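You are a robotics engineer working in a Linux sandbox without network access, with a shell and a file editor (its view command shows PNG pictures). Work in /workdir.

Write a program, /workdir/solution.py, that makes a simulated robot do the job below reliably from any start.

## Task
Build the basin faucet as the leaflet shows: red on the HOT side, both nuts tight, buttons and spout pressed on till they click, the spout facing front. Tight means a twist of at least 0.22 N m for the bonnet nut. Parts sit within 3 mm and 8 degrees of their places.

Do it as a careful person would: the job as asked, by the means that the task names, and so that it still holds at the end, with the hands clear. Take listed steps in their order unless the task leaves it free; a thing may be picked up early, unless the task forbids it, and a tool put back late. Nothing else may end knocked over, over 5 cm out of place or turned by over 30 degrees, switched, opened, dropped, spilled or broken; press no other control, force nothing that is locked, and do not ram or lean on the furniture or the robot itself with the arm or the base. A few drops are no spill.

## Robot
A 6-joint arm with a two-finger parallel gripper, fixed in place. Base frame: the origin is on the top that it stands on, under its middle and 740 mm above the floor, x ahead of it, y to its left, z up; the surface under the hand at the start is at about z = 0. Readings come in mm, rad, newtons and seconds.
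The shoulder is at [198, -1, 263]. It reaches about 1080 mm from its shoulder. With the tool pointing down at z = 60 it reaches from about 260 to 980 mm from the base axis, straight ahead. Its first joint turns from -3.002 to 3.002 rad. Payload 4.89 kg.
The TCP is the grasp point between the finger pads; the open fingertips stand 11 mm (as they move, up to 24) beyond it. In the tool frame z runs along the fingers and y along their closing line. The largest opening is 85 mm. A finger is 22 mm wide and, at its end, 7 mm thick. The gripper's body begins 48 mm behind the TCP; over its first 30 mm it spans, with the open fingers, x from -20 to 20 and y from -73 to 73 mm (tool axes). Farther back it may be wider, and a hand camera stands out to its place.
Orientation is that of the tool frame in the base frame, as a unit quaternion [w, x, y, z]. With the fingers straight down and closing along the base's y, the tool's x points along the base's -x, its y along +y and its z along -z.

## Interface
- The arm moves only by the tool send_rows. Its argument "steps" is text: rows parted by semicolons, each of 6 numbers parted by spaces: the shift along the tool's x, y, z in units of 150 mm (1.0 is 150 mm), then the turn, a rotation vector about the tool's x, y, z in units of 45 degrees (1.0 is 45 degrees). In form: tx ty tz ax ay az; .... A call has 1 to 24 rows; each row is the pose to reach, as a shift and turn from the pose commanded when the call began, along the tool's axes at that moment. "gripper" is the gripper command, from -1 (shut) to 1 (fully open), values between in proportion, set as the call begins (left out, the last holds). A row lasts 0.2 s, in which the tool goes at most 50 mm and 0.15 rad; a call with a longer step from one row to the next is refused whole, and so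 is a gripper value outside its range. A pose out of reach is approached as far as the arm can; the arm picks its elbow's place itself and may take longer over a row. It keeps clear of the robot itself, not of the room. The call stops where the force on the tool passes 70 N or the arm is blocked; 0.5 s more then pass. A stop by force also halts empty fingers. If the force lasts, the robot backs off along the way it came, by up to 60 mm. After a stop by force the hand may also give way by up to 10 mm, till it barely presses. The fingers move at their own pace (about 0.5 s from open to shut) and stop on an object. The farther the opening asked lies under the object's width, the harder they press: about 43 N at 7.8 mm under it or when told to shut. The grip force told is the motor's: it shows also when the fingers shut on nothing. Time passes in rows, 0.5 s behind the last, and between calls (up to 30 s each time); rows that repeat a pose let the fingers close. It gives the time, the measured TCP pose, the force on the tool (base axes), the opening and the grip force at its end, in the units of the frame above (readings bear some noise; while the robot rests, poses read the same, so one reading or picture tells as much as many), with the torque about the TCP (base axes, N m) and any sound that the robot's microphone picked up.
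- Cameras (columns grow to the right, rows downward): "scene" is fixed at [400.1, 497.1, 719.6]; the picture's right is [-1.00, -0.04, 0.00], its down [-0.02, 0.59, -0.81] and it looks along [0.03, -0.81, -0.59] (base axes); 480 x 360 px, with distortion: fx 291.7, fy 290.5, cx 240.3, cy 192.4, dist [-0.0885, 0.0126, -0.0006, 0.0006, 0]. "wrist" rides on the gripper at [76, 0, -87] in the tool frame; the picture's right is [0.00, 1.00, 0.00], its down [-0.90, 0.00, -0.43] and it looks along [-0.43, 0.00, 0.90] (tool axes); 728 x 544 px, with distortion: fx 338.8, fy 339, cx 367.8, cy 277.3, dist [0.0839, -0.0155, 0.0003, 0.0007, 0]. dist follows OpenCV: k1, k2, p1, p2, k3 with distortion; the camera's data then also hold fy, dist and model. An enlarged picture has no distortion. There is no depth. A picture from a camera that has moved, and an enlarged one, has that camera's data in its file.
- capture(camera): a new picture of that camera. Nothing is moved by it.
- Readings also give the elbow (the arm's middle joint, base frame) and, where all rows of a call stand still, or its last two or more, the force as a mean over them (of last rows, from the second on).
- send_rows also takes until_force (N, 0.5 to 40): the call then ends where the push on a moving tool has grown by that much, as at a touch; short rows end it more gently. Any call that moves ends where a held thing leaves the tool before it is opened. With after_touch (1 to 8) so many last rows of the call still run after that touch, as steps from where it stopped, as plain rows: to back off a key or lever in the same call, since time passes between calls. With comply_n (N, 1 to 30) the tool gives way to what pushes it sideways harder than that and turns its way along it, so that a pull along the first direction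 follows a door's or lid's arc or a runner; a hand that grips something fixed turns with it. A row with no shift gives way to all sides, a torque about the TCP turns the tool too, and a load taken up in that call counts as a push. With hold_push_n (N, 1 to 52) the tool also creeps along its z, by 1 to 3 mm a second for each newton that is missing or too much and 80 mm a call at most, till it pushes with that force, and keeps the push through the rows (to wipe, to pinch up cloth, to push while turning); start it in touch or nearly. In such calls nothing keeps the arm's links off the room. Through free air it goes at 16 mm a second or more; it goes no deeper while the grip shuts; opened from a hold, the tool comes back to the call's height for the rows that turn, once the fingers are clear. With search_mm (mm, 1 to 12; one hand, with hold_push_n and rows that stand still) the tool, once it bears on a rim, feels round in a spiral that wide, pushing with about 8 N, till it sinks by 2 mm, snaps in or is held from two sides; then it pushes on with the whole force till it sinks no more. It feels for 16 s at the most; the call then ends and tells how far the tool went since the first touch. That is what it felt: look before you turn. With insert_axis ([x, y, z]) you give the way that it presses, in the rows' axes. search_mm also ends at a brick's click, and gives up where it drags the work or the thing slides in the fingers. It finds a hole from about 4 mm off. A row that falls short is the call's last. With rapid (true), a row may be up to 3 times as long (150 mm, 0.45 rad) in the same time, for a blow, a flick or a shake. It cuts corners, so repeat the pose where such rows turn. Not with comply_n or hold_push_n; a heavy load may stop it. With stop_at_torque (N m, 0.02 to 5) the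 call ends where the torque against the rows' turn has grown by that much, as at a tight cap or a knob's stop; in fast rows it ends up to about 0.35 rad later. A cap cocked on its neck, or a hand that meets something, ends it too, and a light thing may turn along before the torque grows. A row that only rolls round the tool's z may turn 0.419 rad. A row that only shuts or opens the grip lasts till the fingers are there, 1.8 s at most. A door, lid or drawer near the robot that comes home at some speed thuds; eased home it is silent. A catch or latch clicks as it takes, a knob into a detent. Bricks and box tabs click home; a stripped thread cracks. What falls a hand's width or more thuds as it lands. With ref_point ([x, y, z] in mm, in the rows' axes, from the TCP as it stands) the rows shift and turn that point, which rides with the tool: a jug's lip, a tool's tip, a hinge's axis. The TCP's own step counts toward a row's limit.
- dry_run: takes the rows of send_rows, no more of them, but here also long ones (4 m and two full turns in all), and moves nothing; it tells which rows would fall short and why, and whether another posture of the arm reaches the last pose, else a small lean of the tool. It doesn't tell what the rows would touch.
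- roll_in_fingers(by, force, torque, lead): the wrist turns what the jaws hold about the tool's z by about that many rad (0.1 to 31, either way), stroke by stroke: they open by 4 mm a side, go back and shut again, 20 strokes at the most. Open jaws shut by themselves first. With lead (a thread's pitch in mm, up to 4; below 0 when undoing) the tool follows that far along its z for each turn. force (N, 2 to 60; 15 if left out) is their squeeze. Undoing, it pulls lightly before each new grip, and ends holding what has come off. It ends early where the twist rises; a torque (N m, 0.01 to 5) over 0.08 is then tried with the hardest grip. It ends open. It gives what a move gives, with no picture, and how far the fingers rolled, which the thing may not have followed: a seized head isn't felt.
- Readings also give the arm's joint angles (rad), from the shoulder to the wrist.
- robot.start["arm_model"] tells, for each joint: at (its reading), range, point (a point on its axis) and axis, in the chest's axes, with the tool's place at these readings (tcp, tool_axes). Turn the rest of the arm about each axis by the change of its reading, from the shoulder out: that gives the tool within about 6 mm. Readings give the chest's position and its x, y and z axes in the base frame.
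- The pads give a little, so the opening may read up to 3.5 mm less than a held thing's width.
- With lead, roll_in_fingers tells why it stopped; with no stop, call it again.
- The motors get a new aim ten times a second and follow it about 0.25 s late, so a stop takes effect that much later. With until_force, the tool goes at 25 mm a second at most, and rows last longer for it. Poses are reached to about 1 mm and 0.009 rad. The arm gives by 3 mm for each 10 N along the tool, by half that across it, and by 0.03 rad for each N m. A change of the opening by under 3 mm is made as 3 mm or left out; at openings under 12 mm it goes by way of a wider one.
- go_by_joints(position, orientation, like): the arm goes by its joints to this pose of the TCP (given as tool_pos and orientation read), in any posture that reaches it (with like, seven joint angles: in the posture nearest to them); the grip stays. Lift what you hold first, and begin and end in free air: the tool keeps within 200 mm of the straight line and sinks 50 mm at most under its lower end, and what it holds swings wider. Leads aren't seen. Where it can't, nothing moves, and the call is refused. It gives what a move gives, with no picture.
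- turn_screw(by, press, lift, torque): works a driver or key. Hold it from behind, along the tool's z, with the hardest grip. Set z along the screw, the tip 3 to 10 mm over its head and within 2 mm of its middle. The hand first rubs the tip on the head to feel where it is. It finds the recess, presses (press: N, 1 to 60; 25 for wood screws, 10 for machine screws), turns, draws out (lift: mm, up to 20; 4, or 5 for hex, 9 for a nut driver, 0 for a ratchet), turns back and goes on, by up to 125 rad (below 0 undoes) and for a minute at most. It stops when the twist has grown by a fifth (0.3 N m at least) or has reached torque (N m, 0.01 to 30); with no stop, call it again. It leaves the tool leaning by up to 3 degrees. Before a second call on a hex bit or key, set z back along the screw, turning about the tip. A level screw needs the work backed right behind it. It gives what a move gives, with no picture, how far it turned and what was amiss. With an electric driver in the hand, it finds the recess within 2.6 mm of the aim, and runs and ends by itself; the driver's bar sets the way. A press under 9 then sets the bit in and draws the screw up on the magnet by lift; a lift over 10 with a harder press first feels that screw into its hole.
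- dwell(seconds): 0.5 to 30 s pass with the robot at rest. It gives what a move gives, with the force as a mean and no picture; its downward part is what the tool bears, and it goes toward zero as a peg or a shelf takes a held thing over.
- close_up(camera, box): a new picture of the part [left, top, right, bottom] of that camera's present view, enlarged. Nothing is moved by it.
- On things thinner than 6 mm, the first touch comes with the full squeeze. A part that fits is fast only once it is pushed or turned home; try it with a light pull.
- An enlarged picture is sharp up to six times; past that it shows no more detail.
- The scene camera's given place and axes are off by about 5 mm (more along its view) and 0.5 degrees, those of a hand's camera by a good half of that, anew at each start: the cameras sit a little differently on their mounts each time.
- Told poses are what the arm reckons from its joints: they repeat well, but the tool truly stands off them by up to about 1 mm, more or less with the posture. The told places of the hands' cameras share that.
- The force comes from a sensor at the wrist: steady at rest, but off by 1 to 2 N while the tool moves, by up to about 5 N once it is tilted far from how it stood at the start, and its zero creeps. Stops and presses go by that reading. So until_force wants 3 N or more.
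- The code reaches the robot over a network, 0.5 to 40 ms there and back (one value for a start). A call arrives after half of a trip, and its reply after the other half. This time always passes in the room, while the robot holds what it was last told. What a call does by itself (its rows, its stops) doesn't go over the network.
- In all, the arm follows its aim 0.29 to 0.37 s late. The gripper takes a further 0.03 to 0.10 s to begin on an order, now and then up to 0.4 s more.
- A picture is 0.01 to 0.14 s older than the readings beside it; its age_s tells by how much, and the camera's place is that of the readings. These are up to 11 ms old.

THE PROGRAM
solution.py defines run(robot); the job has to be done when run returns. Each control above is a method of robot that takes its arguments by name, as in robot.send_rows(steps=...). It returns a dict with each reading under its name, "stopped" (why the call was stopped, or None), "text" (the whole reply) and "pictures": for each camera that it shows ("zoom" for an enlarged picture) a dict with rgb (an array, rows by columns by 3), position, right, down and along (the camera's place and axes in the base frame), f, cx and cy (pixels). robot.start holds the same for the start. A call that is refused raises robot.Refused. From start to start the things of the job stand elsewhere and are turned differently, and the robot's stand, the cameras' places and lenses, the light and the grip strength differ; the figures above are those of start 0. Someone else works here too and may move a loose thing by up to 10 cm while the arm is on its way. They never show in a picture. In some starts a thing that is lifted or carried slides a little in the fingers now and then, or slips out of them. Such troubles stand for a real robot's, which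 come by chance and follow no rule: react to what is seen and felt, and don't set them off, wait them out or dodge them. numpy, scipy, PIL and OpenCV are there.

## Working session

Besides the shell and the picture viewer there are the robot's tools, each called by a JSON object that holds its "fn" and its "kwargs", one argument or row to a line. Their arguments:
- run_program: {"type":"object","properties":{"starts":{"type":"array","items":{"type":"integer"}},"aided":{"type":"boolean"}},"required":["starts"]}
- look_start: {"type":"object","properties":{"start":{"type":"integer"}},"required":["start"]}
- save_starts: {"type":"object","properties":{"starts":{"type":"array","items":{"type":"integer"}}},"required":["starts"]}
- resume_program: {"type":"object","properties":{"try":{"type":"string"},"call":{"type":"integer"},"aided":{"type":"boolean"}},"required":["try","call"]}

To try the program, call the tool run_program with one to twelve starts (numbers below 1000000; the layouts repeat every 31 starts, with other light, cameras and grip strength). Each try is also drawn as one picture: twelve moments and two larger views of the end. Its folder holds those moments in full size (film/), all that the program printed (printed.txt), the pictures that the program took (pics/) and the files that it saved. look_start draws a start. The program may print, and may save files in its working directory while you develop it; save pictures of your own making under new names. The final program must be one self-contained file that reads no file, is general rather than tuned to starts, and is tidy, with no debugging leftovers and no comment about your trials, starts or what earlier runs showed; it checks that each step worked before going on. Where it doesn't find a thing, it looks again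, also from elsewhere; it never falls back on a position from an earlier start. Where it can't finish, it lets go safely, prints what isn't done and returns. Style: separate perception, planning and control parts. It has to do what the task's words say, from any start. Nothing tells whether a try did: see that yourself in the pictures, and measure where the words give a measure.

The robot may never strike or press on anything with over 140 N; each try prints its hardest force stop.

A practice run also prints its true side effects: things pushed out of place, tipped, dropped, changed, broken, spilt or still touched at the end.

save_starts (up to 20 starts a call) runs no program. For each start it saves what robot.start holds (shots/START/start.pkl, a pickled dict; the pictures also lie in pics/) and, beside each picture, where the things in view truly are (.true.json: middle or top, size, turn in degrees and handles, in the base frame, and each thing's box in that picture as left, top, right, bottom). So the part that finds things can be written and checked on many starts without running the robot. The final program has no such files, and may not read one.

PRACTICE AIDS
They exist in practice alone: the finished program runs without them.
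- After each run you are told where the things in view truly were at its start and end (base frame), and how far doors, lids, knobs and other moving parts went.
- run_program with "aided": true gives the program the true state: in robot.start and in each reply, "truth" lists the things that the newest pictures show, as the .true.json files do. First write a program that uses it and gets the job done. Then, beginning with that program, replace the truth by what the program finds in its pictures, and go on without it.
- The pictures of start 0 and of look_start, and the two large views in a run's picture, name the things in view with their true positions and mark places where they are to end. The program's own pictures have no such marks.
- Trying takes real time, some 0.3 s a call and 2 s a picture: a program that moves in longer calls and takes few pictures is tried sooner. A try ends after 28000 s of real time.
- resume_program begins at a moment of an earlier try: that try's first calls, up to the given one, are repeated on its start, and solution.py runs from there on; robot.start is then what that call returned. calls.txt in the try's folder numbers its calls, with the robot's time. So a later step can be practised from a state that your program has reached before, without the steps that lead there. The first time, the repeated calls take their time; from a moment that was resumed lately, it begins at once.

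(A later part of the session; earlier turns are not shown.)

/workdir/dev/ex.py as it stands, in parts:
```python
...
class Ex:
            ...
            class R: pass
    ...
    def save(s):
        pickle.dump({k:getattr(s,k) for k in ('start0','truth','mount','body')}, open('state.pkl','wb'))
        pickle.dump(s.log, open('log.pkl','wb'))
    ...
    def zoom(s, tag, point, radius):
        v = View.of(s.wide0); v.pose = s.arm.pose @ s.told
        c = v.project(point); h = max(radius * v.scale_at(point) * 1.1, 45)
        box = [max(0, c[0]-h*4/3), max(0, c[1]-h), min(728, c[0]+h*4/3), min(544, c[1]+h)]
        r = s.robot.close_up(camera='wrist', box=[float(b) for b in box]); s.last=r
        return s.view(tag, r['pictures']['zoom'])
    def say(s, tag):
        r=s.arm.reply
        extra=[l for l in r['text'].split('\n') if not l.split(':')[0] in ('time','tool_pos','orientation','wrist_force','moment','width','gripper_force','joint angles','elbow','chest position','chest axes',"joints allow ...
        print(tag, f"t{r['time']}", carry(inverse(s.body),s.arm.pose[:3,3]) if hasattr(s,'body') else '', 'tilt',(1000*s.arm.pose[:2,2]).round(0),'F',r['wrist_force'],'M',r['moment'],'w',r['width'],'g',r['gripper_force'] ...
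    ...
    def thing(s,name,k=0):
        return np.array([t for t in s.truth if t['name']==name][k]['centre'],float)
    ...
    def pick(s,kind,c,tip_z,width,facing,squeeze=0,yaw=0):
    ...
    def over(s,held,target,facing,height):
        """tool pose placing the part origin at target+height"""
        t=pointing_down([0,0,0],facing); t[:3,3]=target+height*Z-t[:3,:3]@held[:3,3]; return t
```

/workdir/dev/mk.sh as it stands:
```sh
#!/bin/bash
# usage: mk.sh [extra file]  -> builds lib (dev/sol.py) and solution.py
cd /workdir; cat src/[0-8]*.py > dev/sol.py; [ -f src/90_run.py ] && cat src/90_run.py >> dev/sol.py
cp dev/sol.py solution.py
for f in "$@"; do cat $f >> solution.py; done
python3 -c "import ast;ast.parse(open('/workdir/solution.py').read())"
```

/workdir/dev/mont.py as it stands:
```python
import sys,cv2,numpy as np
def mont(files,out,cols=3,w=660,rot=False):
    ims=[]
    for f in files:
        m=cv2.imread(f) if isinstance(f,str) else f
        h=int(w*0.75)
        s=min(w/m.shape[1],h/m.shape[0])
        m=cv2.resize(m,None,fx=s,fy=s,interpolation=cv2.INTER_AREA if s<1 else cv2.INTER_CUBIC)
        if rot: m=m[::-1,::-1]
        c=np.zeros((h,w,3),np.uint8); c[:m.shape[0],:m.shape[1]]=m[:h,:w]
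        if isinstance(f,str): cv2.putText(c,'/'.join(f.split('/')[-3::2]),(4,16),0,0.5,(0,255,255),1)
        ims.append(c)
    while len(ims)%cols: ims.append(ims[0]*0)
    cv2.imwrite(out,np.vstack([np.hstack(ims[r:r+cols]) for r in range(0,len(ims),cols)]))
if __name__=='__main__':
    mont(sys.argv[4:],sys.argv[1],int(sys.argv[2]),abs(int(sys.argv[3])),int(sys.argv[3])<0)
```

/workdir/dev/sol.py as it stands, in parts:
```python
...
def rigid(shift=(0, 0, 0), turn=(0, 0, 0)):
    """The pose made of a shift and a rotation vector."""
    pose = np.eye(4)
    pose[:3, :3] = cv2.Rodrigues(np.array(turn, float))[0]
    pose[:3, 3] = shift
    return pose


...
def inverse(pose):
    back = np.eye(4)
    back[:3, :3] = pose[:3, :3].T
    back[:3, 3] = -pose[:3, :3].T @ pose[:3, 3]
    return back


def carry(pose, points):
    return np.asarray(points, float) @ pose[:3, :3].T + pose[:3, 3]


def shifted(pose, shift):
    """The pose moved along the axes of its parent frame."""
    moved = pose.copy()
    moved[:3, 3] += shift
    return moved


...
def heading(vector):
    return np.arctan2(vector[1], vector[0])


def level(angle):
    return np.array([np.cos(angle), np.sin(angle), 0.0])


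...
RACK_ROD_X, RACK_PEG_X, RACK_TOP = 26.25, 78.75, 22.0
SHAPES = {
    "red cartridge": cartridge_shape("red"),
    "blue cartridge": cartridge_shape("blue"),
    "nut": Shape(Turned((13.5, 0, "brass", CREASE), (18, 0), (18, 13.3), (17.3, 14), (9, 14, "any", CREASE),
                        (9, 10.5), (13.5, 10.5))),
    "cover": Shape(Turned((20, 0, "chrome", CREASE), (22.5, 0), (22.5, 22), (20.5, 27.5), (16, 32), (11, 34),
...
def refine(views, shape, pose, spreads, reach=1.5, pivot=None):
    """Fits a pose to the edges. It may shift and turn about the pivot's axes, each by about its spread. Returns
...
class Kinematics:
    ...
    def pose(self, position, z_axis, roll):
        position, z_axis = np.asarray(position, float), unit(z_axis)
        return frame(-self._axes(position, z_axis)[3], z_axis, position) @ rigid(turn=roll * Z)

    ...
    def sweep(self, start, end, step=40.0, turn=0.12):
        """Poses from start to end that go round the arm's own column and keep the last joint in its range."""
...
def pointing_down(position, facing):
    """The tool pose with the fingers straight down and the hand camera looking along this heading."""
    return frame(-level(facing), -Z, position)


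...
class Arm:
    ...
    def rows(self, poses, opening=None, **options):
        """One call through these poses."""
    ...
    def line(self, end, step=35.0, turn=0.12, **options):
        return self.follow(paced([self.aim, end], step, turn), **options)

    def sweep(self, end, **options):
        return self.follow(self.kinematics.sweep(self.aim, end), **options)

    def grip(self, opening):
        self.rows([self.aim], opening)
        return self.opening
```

View /workdir/v/a.png

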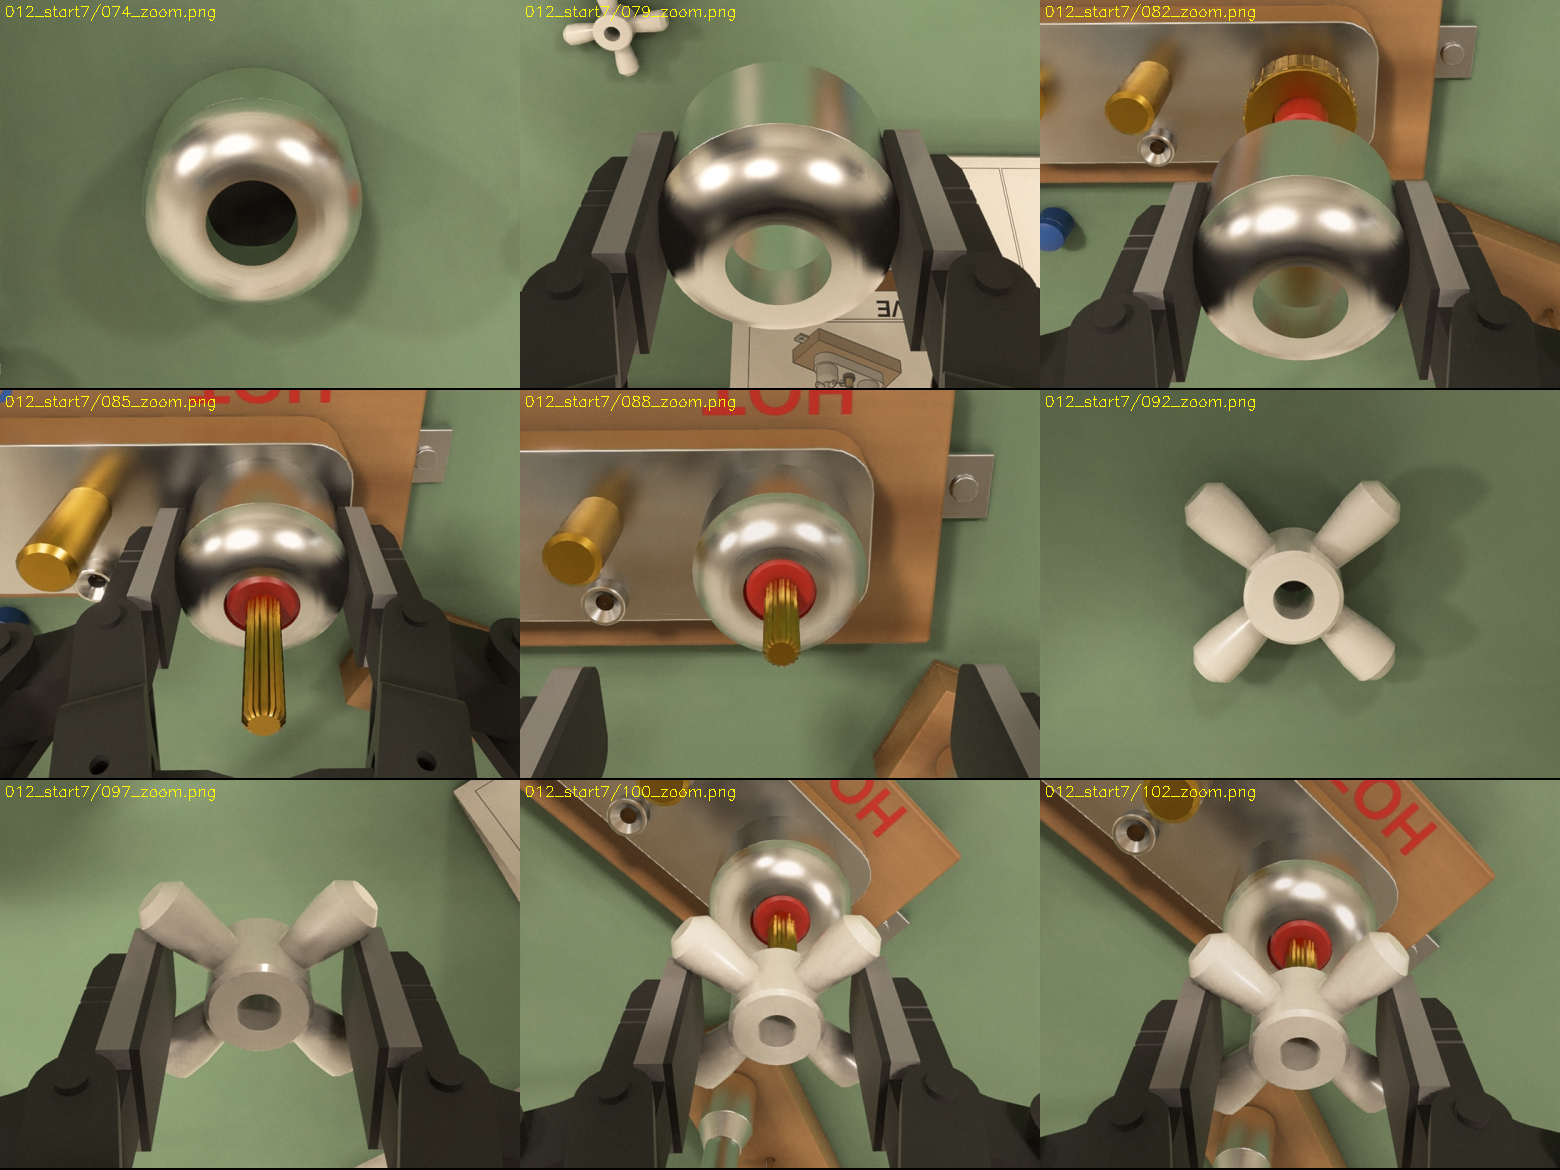

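```bash
cd /workdir && cat > dev/e4.py <<'E'
import time
def run(robot):
    e=Ex(robot,'/workdir/dev/state7.pkl'); arm=e.arm
    back=heading(e.body[:3,1])
    tgt=carry(e.body,[-52,0,0]); e.say('start')
    def tr(): print([(t['name'],t['centre'],t['yaw'],t['tilt'],t['foot_top_z']) for t in e.last.get('truth',[]) if np.hypot(*(np.array(t['centre'])-tgt)[:2])<30 and t['centre'][2]>80])
    p=arm.aim
    for k in range(4):
        p=shifted(p,-1*Z); arm.rows([p,p,p]); e.say('step')
    arm.rows([arm.aim]*3,hold_push_n=12,search_mm=2); e.say('search')
    e.zoom('on',tgt+100*Z,45); tr()
    arm.rows([arm.aim]*3,hold_push_n=12,search_mm=2); e.say('search')
    e.zoom('on',tgt+100*Z,45); tr()
    arm.grip(60); arm.line(shifted(arm.aim,70*Z)); e.zoom('after',tgt+80*Z,45); tr()
    c=e.thing('index button',0)
    held=e.pick('red button',c,4,18,back)
    arm.sweep(e.over(held,tgt,back,180)); arm.line(e.over(held,tgt,back,116)); e.say('over')
    e.zoom('over',tgt+114*Z,35)
    arm.line(e.over(held,tgt,back,100),step=5,until_force=5); e.say('on')
    e.zoom('on',tgt+110*Z,35); tr()
    e.save()
E
dev/mk.sh dev/ex.py dev/e4.py
```

```text
(no output)
```

{"fn": "resume_program", "kwargs": {
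  "try": "012_start7",
  "call": 83,
  "aided": true
}}

```text
start 7: the program ran to its end; ended at 223 s after 25 calls; force stops 0; side effects: faucet hot button is still touched; picture: runs/013_start7/film.png
truly, at the start (base frame, mm): valve cartridge middle [813.0, -169.0, 37.0], turned -164.0 degrees; trim cover middle [518.0, -86.0, 17.0], turned 45.0 degrees; cross handle middle [253.0, -316.0, 9.0], turned -171.0 degrees; valve cartridge middle [835.0, -439.0, 37.0], turned -3.0 degrees; trim cover middle [343.0, -266.0, 17.0], turned 129.0 degrees; cross handle middle [278.0, -141.0, 9.0], turned -83.0 degrees; spout seal middle [881.0, 14.0, 5.0], turned 174.0 degrees; lift rod middle [725.0, -292.0, 63.0], turned 156.0 degrees; bonnet nut middle [689.0, -26.0, 7.0], turned -7.0 degrees; index button middle [420.0, -276.0, 8.0], turned 106.0 degrees; bonnet nut middle [731.0, -109.0, 7.0], turned -131.0 degrees; index button middle [478.0, -250.0, 8.0], turned -161.0 degrees; swan spout middle [659.0, -308.0, 98.0], turned -24.0 degrees; valve rack middle [749.0, -302.0, 22.0], turned 156.0 degrees; leaflet middle [526.0, -504.0, 133.0], turned 179.0 degrees
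truly, at the end (base frame, mm): trim cover middle [518.0, -86.0, 17.0], turned 45.0 degrees; cross handle middle [602.0, -159.0, 93.0], turned -90.0 degrees; valve cartridge middle [835.0, -439.0, 37.0], turned -3.0 degrees; trim cover middle [602.0, -160.0, 67.0], turned 130.0 degrees; cross handle middle [278.0, -141.0, 9.0], turned -83.0 degrees; bonnet nut middle [689.0, -26.0, 7.0], turned -7.0 degrees; index button middle [602.0, -160.0, 111.0], turned 106.0 degrees; index button middle [478.0, -250.0, 8.0], turned -161.0 degrees; swan spout middle [659.0, -308.0, 98.0], turned -24.0 degrees; valve rack middle [749.0, -302.0, 22.0], turned 156.0 degrees; leaflet middle [526.0, -504.0, 133.0], turned 179.0 degrees
start t190.4 [-52.     0.02 135.18] tilt [-3. -1.] F [1.8, 2.3, 0.4] M [-0.04, -0.03, 0.01] w 36.8 g 30.5 mean force: [1.25, 1.29, 0.18]
step t191.6 [-52.3   -0.08 134.98] tilt [-3. -3.] F [1.3, 1.0, 1.7] M [0.01, 0.01, 0.0] w 36.8 g 30.6 mean force: [1.08, 1.32, 1.87]
step t192.8 [-52.5   -0.39 132.88] tilt [-3. -3.] F [1.1, 0.7, -0.3] M [-0.01, -0.1, 0.01] w 36.8 g 29.8 mean force: [1.31, 0.74, 0.16]
step t194.0 [-52.5   -0.39 132.08] tilt [-3. -1.] F [2.5, 2.1, 0.4] M [0.0, -0.12, 0.01] w 36.8 g 30.2 mean force: [2.37, 2.25, 0.54]
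step t195.2 [-52.7   -0.29 131.18] tilt [-1. -2.] F [2.1, 2.2, 0.7] M [0.02, -0.18, 0.02] w 36.8 g 30.2 mean force: [2.13, 2.16, 0.41]
search t201.7 [-53.2   -0.5  109.28] tilt [-9. -7.] F [-0.7, -0.1, -0.4] M [-0.03, 0.0, 0.01] w 36.8 g 30.0 mean force: [-0.01, 2.15, 5.03]|the tool went since the first touch: [0.6, 0.4, 0.1]|stopped in row 3: it sank and bears again, or is held from two sides; the commanded pose is now the measured one
[('cross handle', [603.0, -160.0, 93.0], -90.0, 1, [84.0, 103.0])]
search t207.3 [-52.4   -0.6  109.18] tilt [4. 0.] F [1.1, -1.0, -1.2] M [0.07, 0.03, -0.01] w 36.8 g 30.1 mean force: [-1.7, 0.35, 7.53]|the tool went since the first touch: [-0.9, 0.3, -0.1]|stopped in row 3: it sank and bears again, or is held from two sides; the commanded pose is now the measured one
[('cross handle', [602.0, -159.0, 93.0], -90.0, 0, [84.0, 102.0])]
[('cross handle', [602.0, -159.0, 93.0], -90.0, 0, [84.0, 102.0])]
loc red button 1.0 [-0.78  0.45 -0.  ] -5.2356465386431933e-11
down t215.4 [129.95 116.21  28.72] tilt [-3. -0.] F [0.2, 0.7, 0.2] M [-0.11, 0.03, 0.01] w 41.6 g 0.0 
grip t217.0 [130.05 116.11  28.52] tilt [-1. -1.] F [0.0, 0.1, 0.6] M [0.0, 0.01, 0.01] w 17.6 g 30.5 mean force: [0.09, 0.35, 0.47]
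up t218.8 [129.95 116.41 230.12] tilt [-3.  0.] F [0.7, -0.4, -0.3] M [0.04, 0.12, -0.01] w 17.6 g 31.4 
held red button 0.74 [ 0.09  0.   28.6 ] [-0.11 -0.58 28.61] [   -0.85    -1.61 -1000.  ]
over t221.8 [-52.8   -0.18 144.08] tilt [-4. -1.] F [-0.1, -0.7, -0.2] M [0.09, 0.01, 0.01] w 17.6 g 30.9 
on t223.3 [-52.8   -0.09 132.08] tilt [-3.  0.] F [0.5, -0.1, 0.3] M [0.01, 0.11, 0.0] w 17.6 g 30.5 stopped in row 4: the force on the tool changed by as much as was asked; the commanded pose now lies on the row's line, as far along as the tool got
[('cross handle', [602.0, -159.0, 93.0], -90.0, 0, [84.0, 102.0]), ('index button', [602.0, -160.0, 111.0], 106.0, 0, [103.0, 118.0])]
```

```bash
cd /workdir; d=$(ls -d runs/013*); ls $d/pics/*zoom.png | tail -6 > /tmp/f; python3 dev/mont.py v/a.png 3 480 $(cat /tmp/f); tail -3 $d/calls.txt
```

```text
106 221.8 s close_up
107 223.3 s send_rows
108 223.3 s close_up
```

View /workdir/v/a.png

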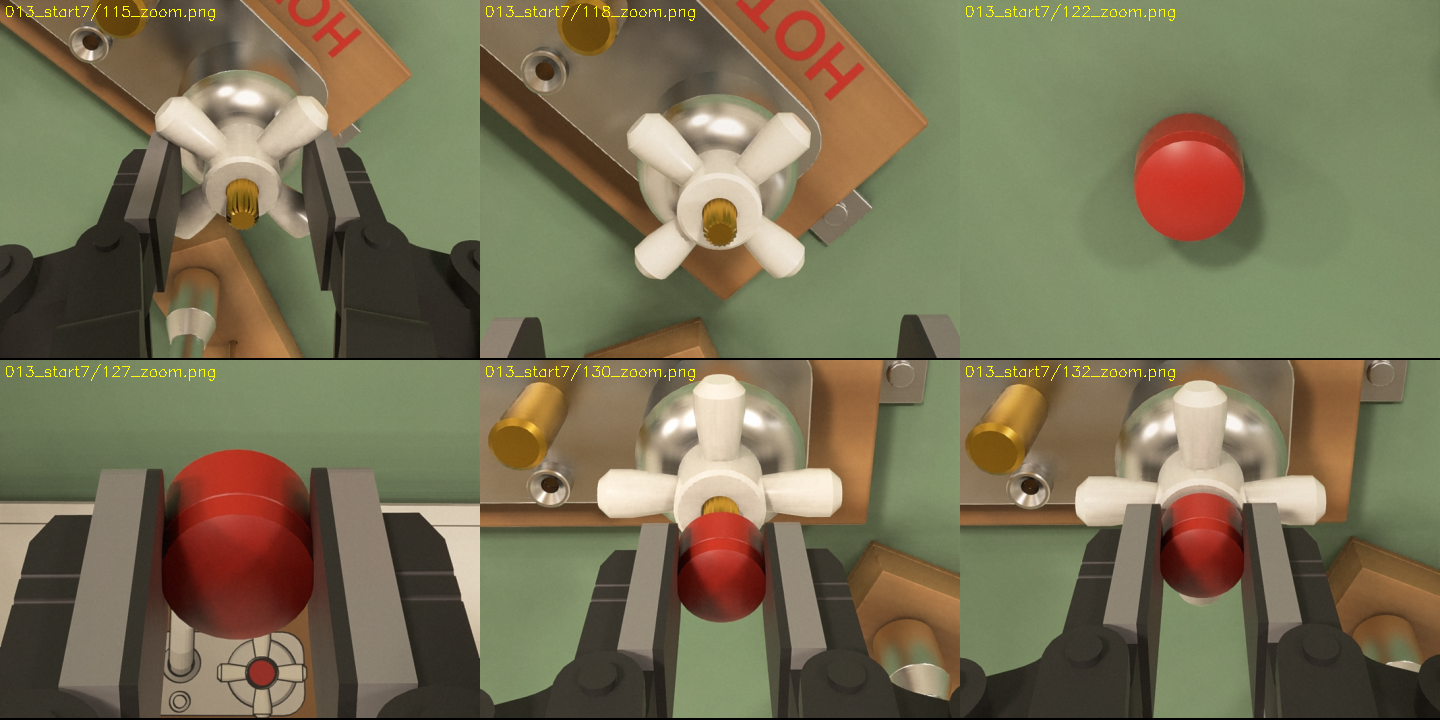

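```bash
cd /workdir && cat > dev/e5.py <<'E'
def run(robot):
    e=Ex(robot,'/workdir/dev/state7.pkl'); arm=e.arm
    back=heading(e.body[:3,1])
    tgt=carry(e.body,[-52,0,0]); e.say('start')
    def tr(zmin=45): print([(t['name'],t['centre'],t['yaw'],t['tilt'],t['foot_top_z']) for t in e.last.get('truth',[]) if np.hypot(*(np.array(t['centre'])-tgt)[:2])<45 and t['centre'][2]>zmin])
    def press(n,most):
        p=arm.aim
        for k in range(n):
            p=shifted(p,-1*Z); r=arm.rows([p,p]); e.say('step')
            if 'click' in r['text'] or arm.force[2]>most: break
    press(16,40)
    e.zoom('on',tgt+110*Z,35); tr(100)
    arm.line(shifted(arm.aim,2*Z)); e.say('pull')
    arm.grip(40); arm.line(shifted(arm.aim,70*Z)); e.zoom('after',tgt+100*Z,45); tr(90)
    tgt=carry(e.body,[0,-6,0])
    held=e.pick('seal',e.thing('spout seal'),2,25,back,squeeze=22)
    f=back
    arm.sweep(e.over(held,tgt,f+np.pi/2,180)); arm.line(e.over(held,tgt,f+np.pi/2,82)); e.say('over')
    e.zoom('over',tgt+80*Z,35)
    arm.line(e.over(held,tgt,f+np.pi/2,48),step=5,until_force=4); e.say('on')
    e.zoom('on',tgt+70*Z,35); tr()
    if arm.pose[2,3]-held[2,3]>52:
        arm.line(e.over(held,tgt,f+np.pi/2,48),step=5,until_force=12); e.say('on')
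    arm.grip(36); arm.line(shifted(arm.aim,70*Z)); e.zoom('after',tgt+60*Z,35); tr()
    # spout
    arm.line(shifted(arm.aim,(330-arm.aim[2,3])*Z))
    rk=[t for t in e.truth if t['name']=='valve rack'][0]; R=rigid([*rk['centre'][:2],0],np.radians(rk['yaw'])*Z)
    sp=R@rigid([RACK_PEG_X,0,22],np.pi/2*Z); sh=SHAPES['spout']; vs=[]
    for df in (0.9,-0.9,0):
        f=heading(sp[:3,0])+df
        arm.sweep(pointing_down(sp[:3,3]+210*Z+30*sp[:3,0]-40*level(f),f),opening=45); vs.append(e.zoom('spout',carry(sp,sh.middle),100))
    for reach in (6,2):
        q,sp=refine(vs,sh,sp,(3,3,1,0.06,0.06,0.1),reach,pivot=sp); print('spout',q,inverse(R)@sp)
    g=sp@rigid([3,0,118])@pointing_down([0,0,0],0)
    arm.line(g@rigid([0,0,-70])); arm.line(g,step=15,until_force=8); e.say('down'); e.zoom('down',carry(sp,[10,0,80]),70)
    arm.grip(0); e.say('grip'); held=inverse(arm.pose)@sp
    arm.line(shifted(arm.aim,30*sp[:3,2]),step=10); e.say('lift'); arm.line(shifted(arm.aim,90*Z)); e.say('up')
    v=e.zoom('held',carry(arm.pose@held,[0,0,40]),60)
    q,p2=refine([v],sh,arm.pose@held,(0.7,0.7,0.3,0.02,0.02,0.02),2,pivot=arm.pose); h2=inverse(arm.pose)@p2; print(q,held,h2); held=h2
    goal=e.body@rigid([0,-6,0],-np.pi/2*Z)
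    def at(z): return shifted(goal,z*Z)@inverse(held)
    arm.sweep(at(150)); arm.line(at(82)); e.say('over'); e.zoom('over',tgt+85*Z,35)
    arm.line(at(52),step=5,until_force=5); e.say('on'); print((arm.pose@held)[2,3]); e.zoom('on',tgt+70*Z,35); tr()
    press(18,42); e.zoom('on',tgt+70*Z,35); tr()
    arm.line(shifted(arm.aim,2*Z)); e.say('pull')
    arm.grip(45); arm.line(shifted(arm.aim,90*Z)); e.zoom('after',tgt+100*Z,80); tr()
    e.save()
E
dev/mk.sh dev/ex.py dev/e5.py
```

```text
(no output)
```

{"fn": "resume_program", "kwargs": {
  "try": "013_start7",
  "call": 108,
  "aided": true
}}

```text
start 7: the program ran to its end; ended at 317 s after 82 calls; force stops 0; side effects: none; picture: runs/014_start7/film.png
truly, at the start (base frame, mm): valve cartridge middle [813.0, -169.0, 37.0], turned -164.0 degrees; trim cover middle [518.0, -86.0, 17.0], turned 45.0 degrees; cross handle middle [253.0, -316.0, 9.0], turned -171.0 degrees; valve cartridge middle [835.0, -439.0, 37.0], turned -3.0 degrees; trim cover middle [343.0, -266.0, 17.0], turned 129.0 degrees; cross handle middle [278.0, -141.0, 9.0], turned -83.0 degrees; spout seal middle [881.0, 14.0, 5.0], turned 174.0 degrees; lift rod middle [725.0, -292.0, 63.0], turned 156.0 degrees; bonnet nut middle [689.0, -26.0, 7.0], turned -7.0 degrees; index button middle [420.0, -276.0, 8.0], turned 106.0 degrees; bonnet nut middle [731.0, -109.0, 7.0], turned -131.0 degrees; index button middle [478.0, -250.0, 8.0], turned -161.0 degrees; swan spout middle [659.0, -308.0, 98.0], turned -24.0 degrees; valve rack middle [749.0, -302.0, 22.0], turned 156.0 degrees; leaflet middle [526.0, -504.0, 133.0], turned 179.0 degrees
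truly, at the end (base frame, mm): trim cover middle [605.0, -41.0, 17.0], turned 51.0 degrees; cross handle middle [602.0, -159.0, 93.0], turned -90.0 degrees; valve cartridge middle [835.0, -439.0, 37.0], turned -3.0 degrees; trim cover middle [602.0, -160.0, 67.0], turned 130.0 degrees; cross handle middle [278.0, -141.0, 9.0], turned -83.0 degrees; spout seal middle [550.0, -154.0, 55.0], turned -106.0 degrees; lift rod middle [723.0, -292.0, 63.0], turned 156.0 degrees; bonnet nut middle [689.0, -26.0, 7.0], turned -7.0 degrees; index button middle [602.0, -160.0, 110.0], turned 106.0 degrees; index button middle [478.0, -250.0, 8.0], turned -161.0 degrees; swan spout middle [550.0, -115.0, 137.0], turned -180.0 degrees; valve rack middle [748.0, -302.0, 22.0], turned 156.0 degrees; leaflet middle [526.0, -504.0, 133.0], turned 179.0 degrees
; the commanded pose now lies on the row's line, as far along as the tool got
59.28244421585035
[('spout seal', [550.0, -154.0, 55.0], -106.0, 0, [50.0, 59.0]), ('swan spout', [550.0, -115.0, 137.0], -180.0, 0, [59.0, 214.0])]
step t295.7 [ -0.67  -9.31 176.98] tilt [-0. -3.] F [-0.7, 0.7, -1.8] M [-0.1, -0.07, 0.0] w 16.0 g 30.4 
step t296.7 [ -0.67  -9.31 176.98] tilt [-0. -3.] F [-0.9, 0.9, 1.4] M [-0.09, -0.04, 0.02] w 16.0 g 30.9 
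step t297.7 [ -0.67  -9.31 176.98] tilt [-0. -3.] F [-2.2, 1.6, 6.4] M [-0.07, 0.0, 0.0] w 16.0 g 30.8 
step t298.7 [ -0.67  -9.31 176.98] tilt [-0. -3.] F [-2.7, 1.9, 8.8] M [-0.04, 0.05, 0.01] w 16.0 g 31.4 
step t299.7 [ -0.67  -9.31 176.98] tilt [-0. -3.] F [-3.6, 2.5, 11.4] M [-0.06, 0.05, 0.0] w 16.0 g 30.9 
step t300.7 [ -0.67  -9.21 176.98] tilt [-0. -3.] F [-1.4, 4.7, 13.9] M [-0.04, 0.06, 0.0] w 16.0 g 31.0 
step t301.7 [ -0.67  -9.31 176.98] tilt [-0. -3.] F [-5.0, 2.9, 16.5] M [0.0, 0.03, 0.0] w 16.0 g 31.0 
step t302.7 [ -0.67  -9.21 176.98] tilt [-0. -3.] F [-2.6, 5.3, 18.7] M [-0.03, 0.09, 0.0] w 16.0 g 30.9 
step t303.7 [ -0.67  -9.31 176.98] tilt [-0. -3.] F [-5.9, 3.7, 21.5] M [0.01, 0.1, 0.01] w 16.0 g 30.4 
step t304.7 [ -0.48  -8.61 173.78] tilt [ 3. -3.] F [-1.8, 3.1, 17.4] M [0.0, 0.1, 0.0] w 16.0 g 30.7 
step t305.7 [ -0.48  -8.61 173.78] tilt [ 3. -3.] F [-2.7, 0.9, 19.7] M [0.0, 0.1, 0.03] w 16.0 g 30.6 
step t306.7 [ -0.48  -8.71 173.78] tilt [ 3. -3.] F [-3.1, 1.3, 22.0] M [-0.01, 0.16, 0.01] w 16.0 g 30.8 
step t307.7 [ -0.68  -8.71 171.48] tilt [-0. -6.] F [-2.8, 0.8, 19.1] M [-0.07, 0.07, 0.02] w 16.0 g 30.9 
step t308.6 [ -0.68  -8.71 171.48] tilt [ 3. -6.] F [-3.5, 1.6, 22.4] M [-0.04, 0.12, 0.01] w 16.0 g 30.6 
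step t309.6 [ -0.48  -8.51 169.28] tilt [-0. -6.] F [-3.0, 0.2, 20.8] M [0.01, 0.1, 0.01] w 16.0 g 30.6 
step t310.6 [ -0.48  -8.51 169.28] tilt [-0. -6.] F [-3.6, 0.8, 23.6] M [0.02, 0.11, -0.01] w 16.0 g 30.7 
step t311.6 [ -0.48  -8.51 169.28] tilt [ 3. -6.] F [-3.2, 0.6, 23.6] M [0.05, 0.16, 0.0] w 16.0 g 30.5 
step t312.6 [ -0.58  -8.61 166.68] tilt [-0. -6.] F [-2.5, 0.8, 21.3] M [-0.08, 0.09, -0.02] w 16.0 g 31.2 
[('spout seal', [550.0, -154.0, 55.0], -106.0, 0, [50.0, 59.0]), ('swan spout', [550.0, -115.0, 137.0], -180.0, 0, [59.0, 214.0])]
pull t313.4 [ -0.48  -8.61 166.68] tilt [-0. -6.] F [-1.2, 0.4, 15.9] M [-0.11, 0.04, -0.01] w 16.0 g 30.7 
[('spout seal', [550.0, -154.0, 55.0], -106.0, 0, [50.0, 59.0]), ('swan spout', [550.0, -115.0, 137.0], -180.0, 0, [59.0, 214.0])]
```

```bash
cd /workdir; d=$(ls -d runs/014*); ls $d/pics/*zoom.png | tail -16 > /tmp/f; python3 dev/mont.py v/a.png 4 420 $(cat /tmp/f); tail -3 $d/calls.txt; head -c 3500 $d/printed.txt
```

```text
188 315.3 s send_rows
189 316.6 s send_rows
190 316.6 s close_up
start t224.4 [-52.7   -0.19 132.08] tilt [-1. -1.] F [0.8, -0.2, 0.0] M [0.0, 0.13, 0.0] w 17.6 g 31.0 mean force: [0.77, -0.16, 0.0]
step t225.4 [-52.8   -0.09 131.98] tilt [-1. -1.] F [0.9, 0.1, 1.9] M [-0.02, 0.15, 0.0] w 17.6 g 31.1 
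step t226.4 [-53.     0.01 131.98] tilt [-1. -1.] F [0.1, -0.1, 4.4] M [0.04, 0.14, 0.0] w 17.6 g 31.2 
step t227.4 [-53.     0.01 131.88] tilt [-1. -1.] F [-0.9, 0.8, 7.1] M [0.02, 0.18, 0.01] w 17.6 g 30.8 
step t228.4 [-52.9    0.11 131.78] tilt [ 0. -0.] F [0.3, 2.2, 9.4] M [0.09, 0.15, 0.0] w 17.6 g 31.5 
step t229.4 [-53.     0.01 131.78] tilt [-1. -1.] F [-1.8, 1.5, 11.9] M [0.06, 0.23, 0.01] w 17.6 g 30.6 
step t230.3 [-53.     0.01 131.68] tilt [-1. -1.] F [-3.2, 1.9, 14.2] M [0.05, 0.21, 0.01] w 17.6 g 30.9 
step t231.3 [-52.9   -0.29 130.68] tilt [-1.  1.] F [-2.2, 4.1, 14.6] M [0.13, 0.13, 0.02] w 17.6 g 31.3 heard: snap
step t232.3 [-53.    -0.29 130.68] tilt [-1. -1.] F [-4.2, 2.1, 16.6] M [0.11, 0.16, 0.02] w 17.6 g 30.5 
step t233.3 [-52.9   -0.29 130.58] tilt [ 0. -0.] F [-2.9, 4.3, 18.5] M [0.07, 0.12, 0.02] w 17.6 g 30.1 
step t234.3 [-53.    -0.19 129.68] tilt [-1. -1.] F [-4.6, 2.3, 19.0] M [0.09, 0.22, 0.02] w 17.6 g 30.6 
step t235.3 [-52.9   -0.09 128.68] tilt [-1. -1.] F [-4.6, 2.3, 20.2] M [0.08, 0.29, 0.04] w 17.6 g 30.6 
step t236.3 [-52.9    0.21 127.58] tilt [-1. -1.] F [-5.0, 2.4, 19.9] M [0.08, 0.27, 0.04] w 17.6 g 30.6 
step t237.3 [-52.9    0.41 126.38] tilt [-1. -1.] F [-5.8, 2.7, 19.9] M [0.05, 0.17, 0.04] w 17.6 g 30.4 
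step t238.3 [-52.8    0.21 125.88] tilt [-1. -1.] F [-5.7, 3.0, 20.9] M [0.05, 0.23, 0.03] w 17.6 g 30.3 
step t239.3 [-52.8    0.21 125.88] tilt [-3. -3.] F [-6.3, 3.4, 22.6] M [0.07, 0.21, 0.03] w 17.6 g 30.4 
step t240.3 [-52.8    0.21 125.78] tilt [-3. -3.] F [-7.0, 3.7, 25.1] M [0.08, 0.22, 0.03] w 17.6 g 30.8 
[('index button', [602.0, -160.0, 110.0], 106.0, 0, [102.0, 117.0])]
pull t241.1 [-52.8    0.21 125.78] tilt [-3. -3.] F [-5.5, 3.1, 20.1] M [0.05, 0.22, 0.03] w 17.6 g 30.6 
[('cross handle', [602.0, -159.0, 93.0], -90.0, 0, [84.0, 102.0]), ('index button', [602.0, -160.0, 110.0], 106.0, 0, [102.0, 117.0])]
loc seal 0.99 [-0.78  0.35  0.  ] 3.6571435028479845e-11
down t252.1 [-331.08 -175.47   26.66] tilt [-1.  1.] F [0.1, 0.1, -0.1] M [-0.04, 0.05, 0.01] w 48.6 g 0.1 
grip t253.1 [-331.08 -175.47   26.76] tilt [-1.  1.] F [0.3, 0.5, 0.1] M [-0.09, 0.07, 0.01] w 22.4 g 2.0 mean force: [0.19, 0.18, 0.0]
up t254.9 [-330.18 -175.67  230.06] tilt [-1.  1.] F [0.6, 0.0, -0.6] M [-0.02, 0.12, 0.02] w 22.4 g 2.6 
held seal 0.65 [-0.29  0.   26.7 ] [-0.43  0.24 26.7 ] [    2.42    -1.59 -1000.  ]
over t259.5 [  0.42  -6.84 109.08] tilt [ 0. -0.] F [0.1, 0.5, 0.3] M [-0.09, 0.01, 0.0] w 22.4 g 2.0 
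on t260.8 [  0.02  -6.25 100.78] tilt [ 4. -0.] F [0.3, -0.1, -0.6] M [0.0, 0.07, -0.01] w 24.0 g 6.6 stopped in row 4: the force on the tool changed by as much as was asked; the commanded pose now lies on the row's line, as far along as the tool got
[('spout seal', [550.0, -154.0, 83.0], -105.0, 4, [77.0, 89.0])]
on t262.8 [ 0.92 -6.55 78.48] tilt [ 2. -2.] F [0.7, 0.0, 1.7] M [-0.05, 0.09, 0.02] w 24.0 g 7.2 stopped in row 6: the force on the tool changed by as much as was asked; the commanded pose now lies on the row's line, as far along as the tool got
[('spout seal', [550.0, -154.0, 55.0], -106.0, 0, [50.0, 59.0])]
spout 0.5403576493263245 [[ 0.01 -1.   -0.   80.8 ]
 [ 1.    0.01  0.05 -0.69]
 [-0.05 -0.    1.   22.5 ]
 [ 0.    0.    0.    1.  ]]
s
```

View /workdir/v/a.png

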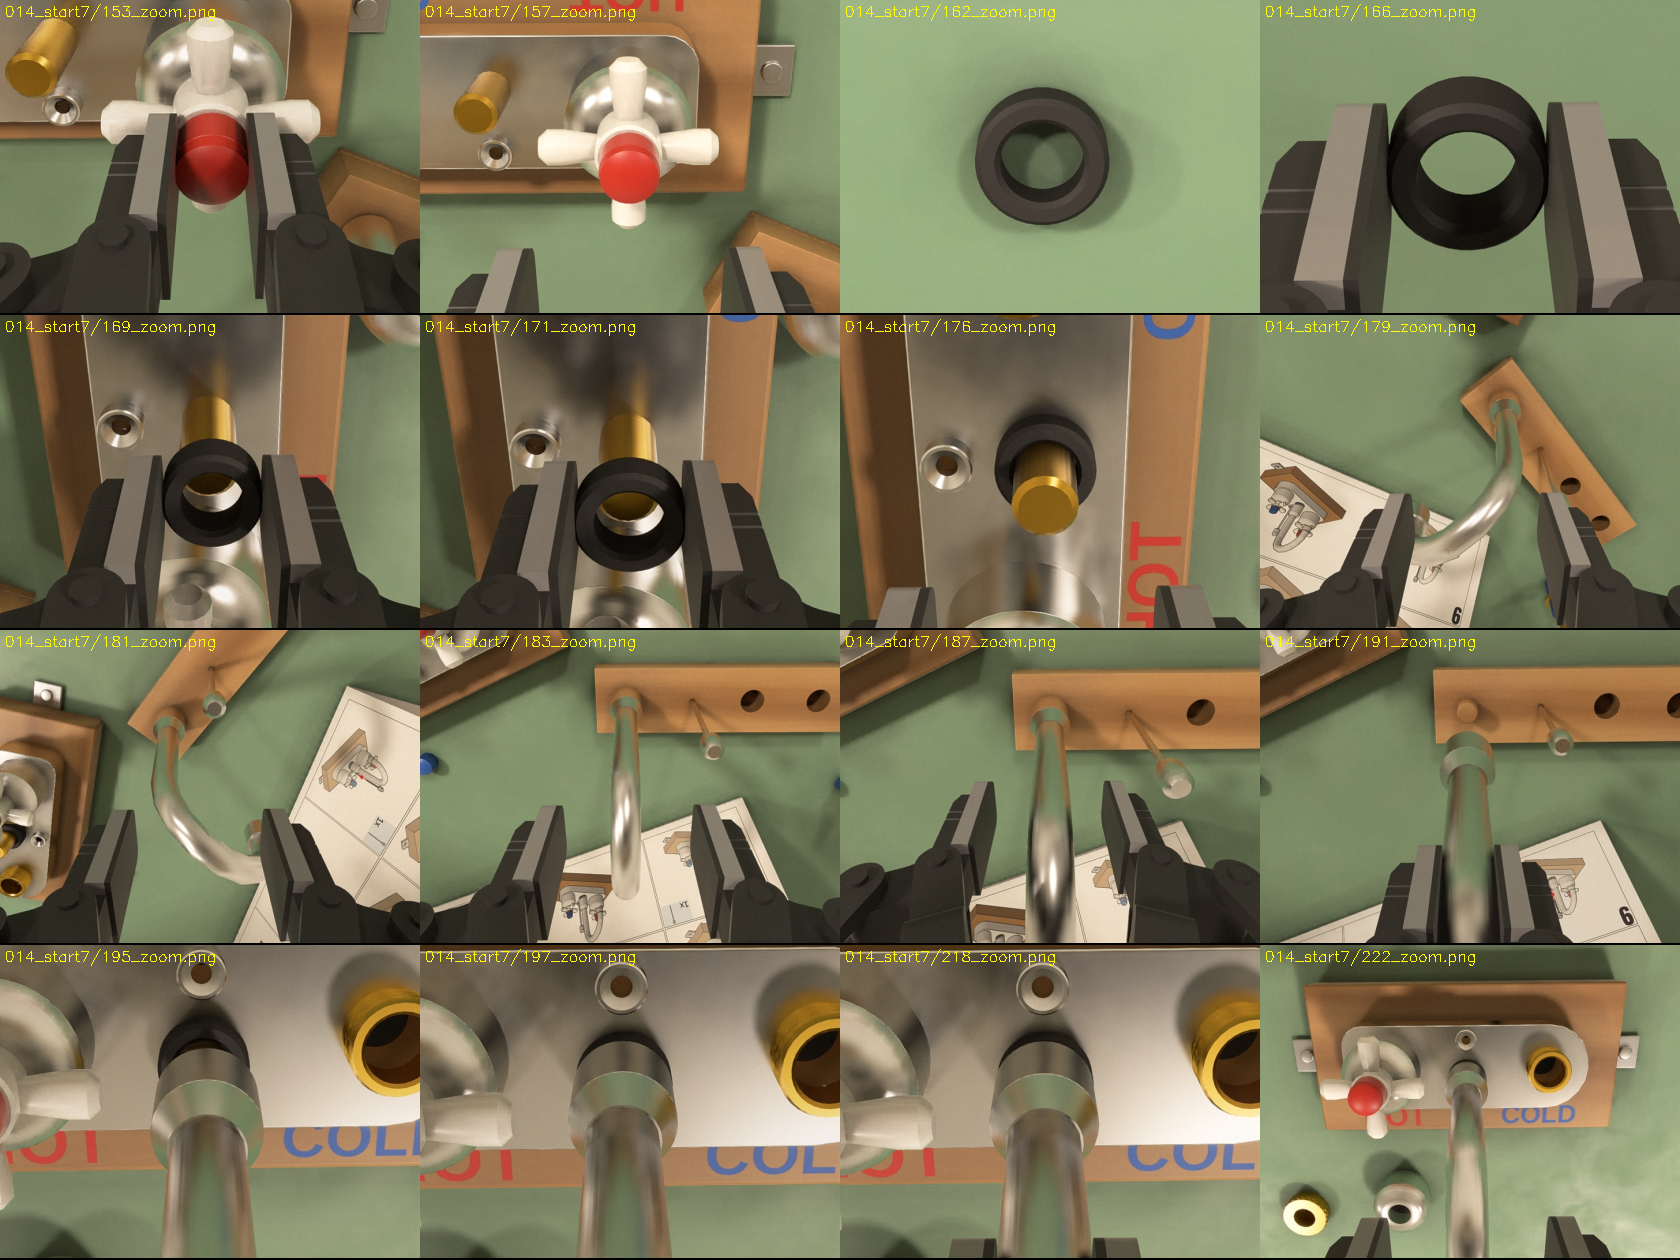

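```bash
cd /workdir && d=$(ls -d runs/014*); tail -c +3400 $d/printed.txt | head -32 | cut -c1-330
```

```text
1.   -0.   80.8 ]
 [ 1.    0.01  0.05 -0.69]
 [-0.05 -0.    1.   22.5 ]
 [ 0.    0.    0.    1.  ]]
spout 0.5378061532974243 [[ 0.01 -1.   -0.   80.8 ]
 [ 1.    0.01  0.05 -0.69]
 [-0.05 -0.    1.   22.56]
 [ 0.    0.    0.    1.  ]]
down t280.4 [-122.65  117.01  139.62] tilt [15. 50.] F [1.1, 0.0, 0.2] M [-0.01, 0.19, 0.0] w 44.8 g 0.0 
grip t282.0 [-122.75  117.11  139.82] tilt [17. 51.] F [0.6, 0.4, 0.8] M [-0.05, 0.04, -0.01] w 16.0 g 30.9 mean force: [0.7, 0.14, 0.64]
lift t283.2 [-122.16  118.23  169.82] tilt [16. 53.] F [1.3, -0.1, -1.5] M [0.02, 0.18, 0.0] w 16.0 g 30.2 
up t284.4 [-122.36  118.17  259.72] tilt [16. 53.] F [0.5, -0.7, -1.8] M [0.12, 0.06, -0.02] w 16.0 g 30.9 
0.713367760181427 [[ -1.    -0.     0.     3.21]
 [ -0.     1.    -0.     0.38]
 [ -0.    -0.    -1.   117.68]
 [  0.     0.     0.     1.  ]] [[ -1.     0.     0.01   2.17]
 [  0.     1.     0.    -0.23]
 [ -0.01   0.    -1.   117.72]
 [  0.     0.     0.     1.  ]]
over t292.9 [ -0.08  -8.7  200.08] tilt [-4. -4.] F [0.6, 1.3, -0.3] M [-0.23, 0.08, 0.01] w 16.0 g 31.2 
on t294.7 [ -0.67  -9.31 176.98] tilt [-0. -3.] F [-0.4, 2.6, -3.7] M [-0.09, -0.08, 0.0] w 16.0 g 31.2 heard: snap|stopped in row 6: the force on the tool changed by as much as was asked; the commanded pose now lies on the row's line, as far along as the tool got
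59.28244421585035
[('spout seal', [550.0, -154.0, 55.0], -106.0, 0, [50.0, 59.0]), ('swan spout', [550.0, -115.0, 137.0], -180.0, 0, [59.0, 214.0])]
step t295.7 [ -0.67  -9.31 176.98] tilt [-0. -3.] F [-0.7, 0.7, -1.8] M [-0.1, -0.07, 0.0] w 16.0 g 30.4 
step t296.7 [ -0.67  -9.31 176.98] tilt [-0. -3.] F [-0.9, 0.9, 1.4] M [-0.09, -0.04, 0.02] w 16.0 g 30.9 
step t297.7 [ -0.67  -9.31 176.98] tilt [-0. -3.] F [-2.2, 1.6, 6.4] M [-0.07, 0.0, 0.0] w 16.0 g 30.8 
step t298.7 [ -0.67  -9.31 176.98] tilt [-0. -3.] F [-2.7, 1.9, 8.8] M [-0.04, 0.05, 0.01] w 16.0 g 31.4 
step t299.7 [ -0.67  -9.31 176.98] tilt [-0. -3.] F [-3.6, 2.5, 11.4] M [-0.06, 0.05, 0.0] w 16.0 g 30.9 
step t300.7 [ -0.67  -9.21 176.98] tilt [-0. -3.] F [-1.4, 4.7, 13.9] M [-0.04, 0.06, 0.0] w 16.0 g 31.0 
step t301.7 [ -0.67  -9.31 176.98] tilt [-0. -3.] F [-5.0, 2.9, 16.5] M [0.0, 0.03, 0.0] w 16.0 g 31.0 
step t302.7 [ -0.67  -9.21 176.98] tilt [-0. -3.] F [-2.6, 5.3, 18.7] M [-0.03, 0.09, 0.0] w 16.0 g 30.9 
step t303.7 [ -0.67  -9.31 176.98] tilt [-0. -3.] F [-5.9, 3.7, 21.5] M [0.01, 0.1, 0.01] w 16.0 g 30.4 
```

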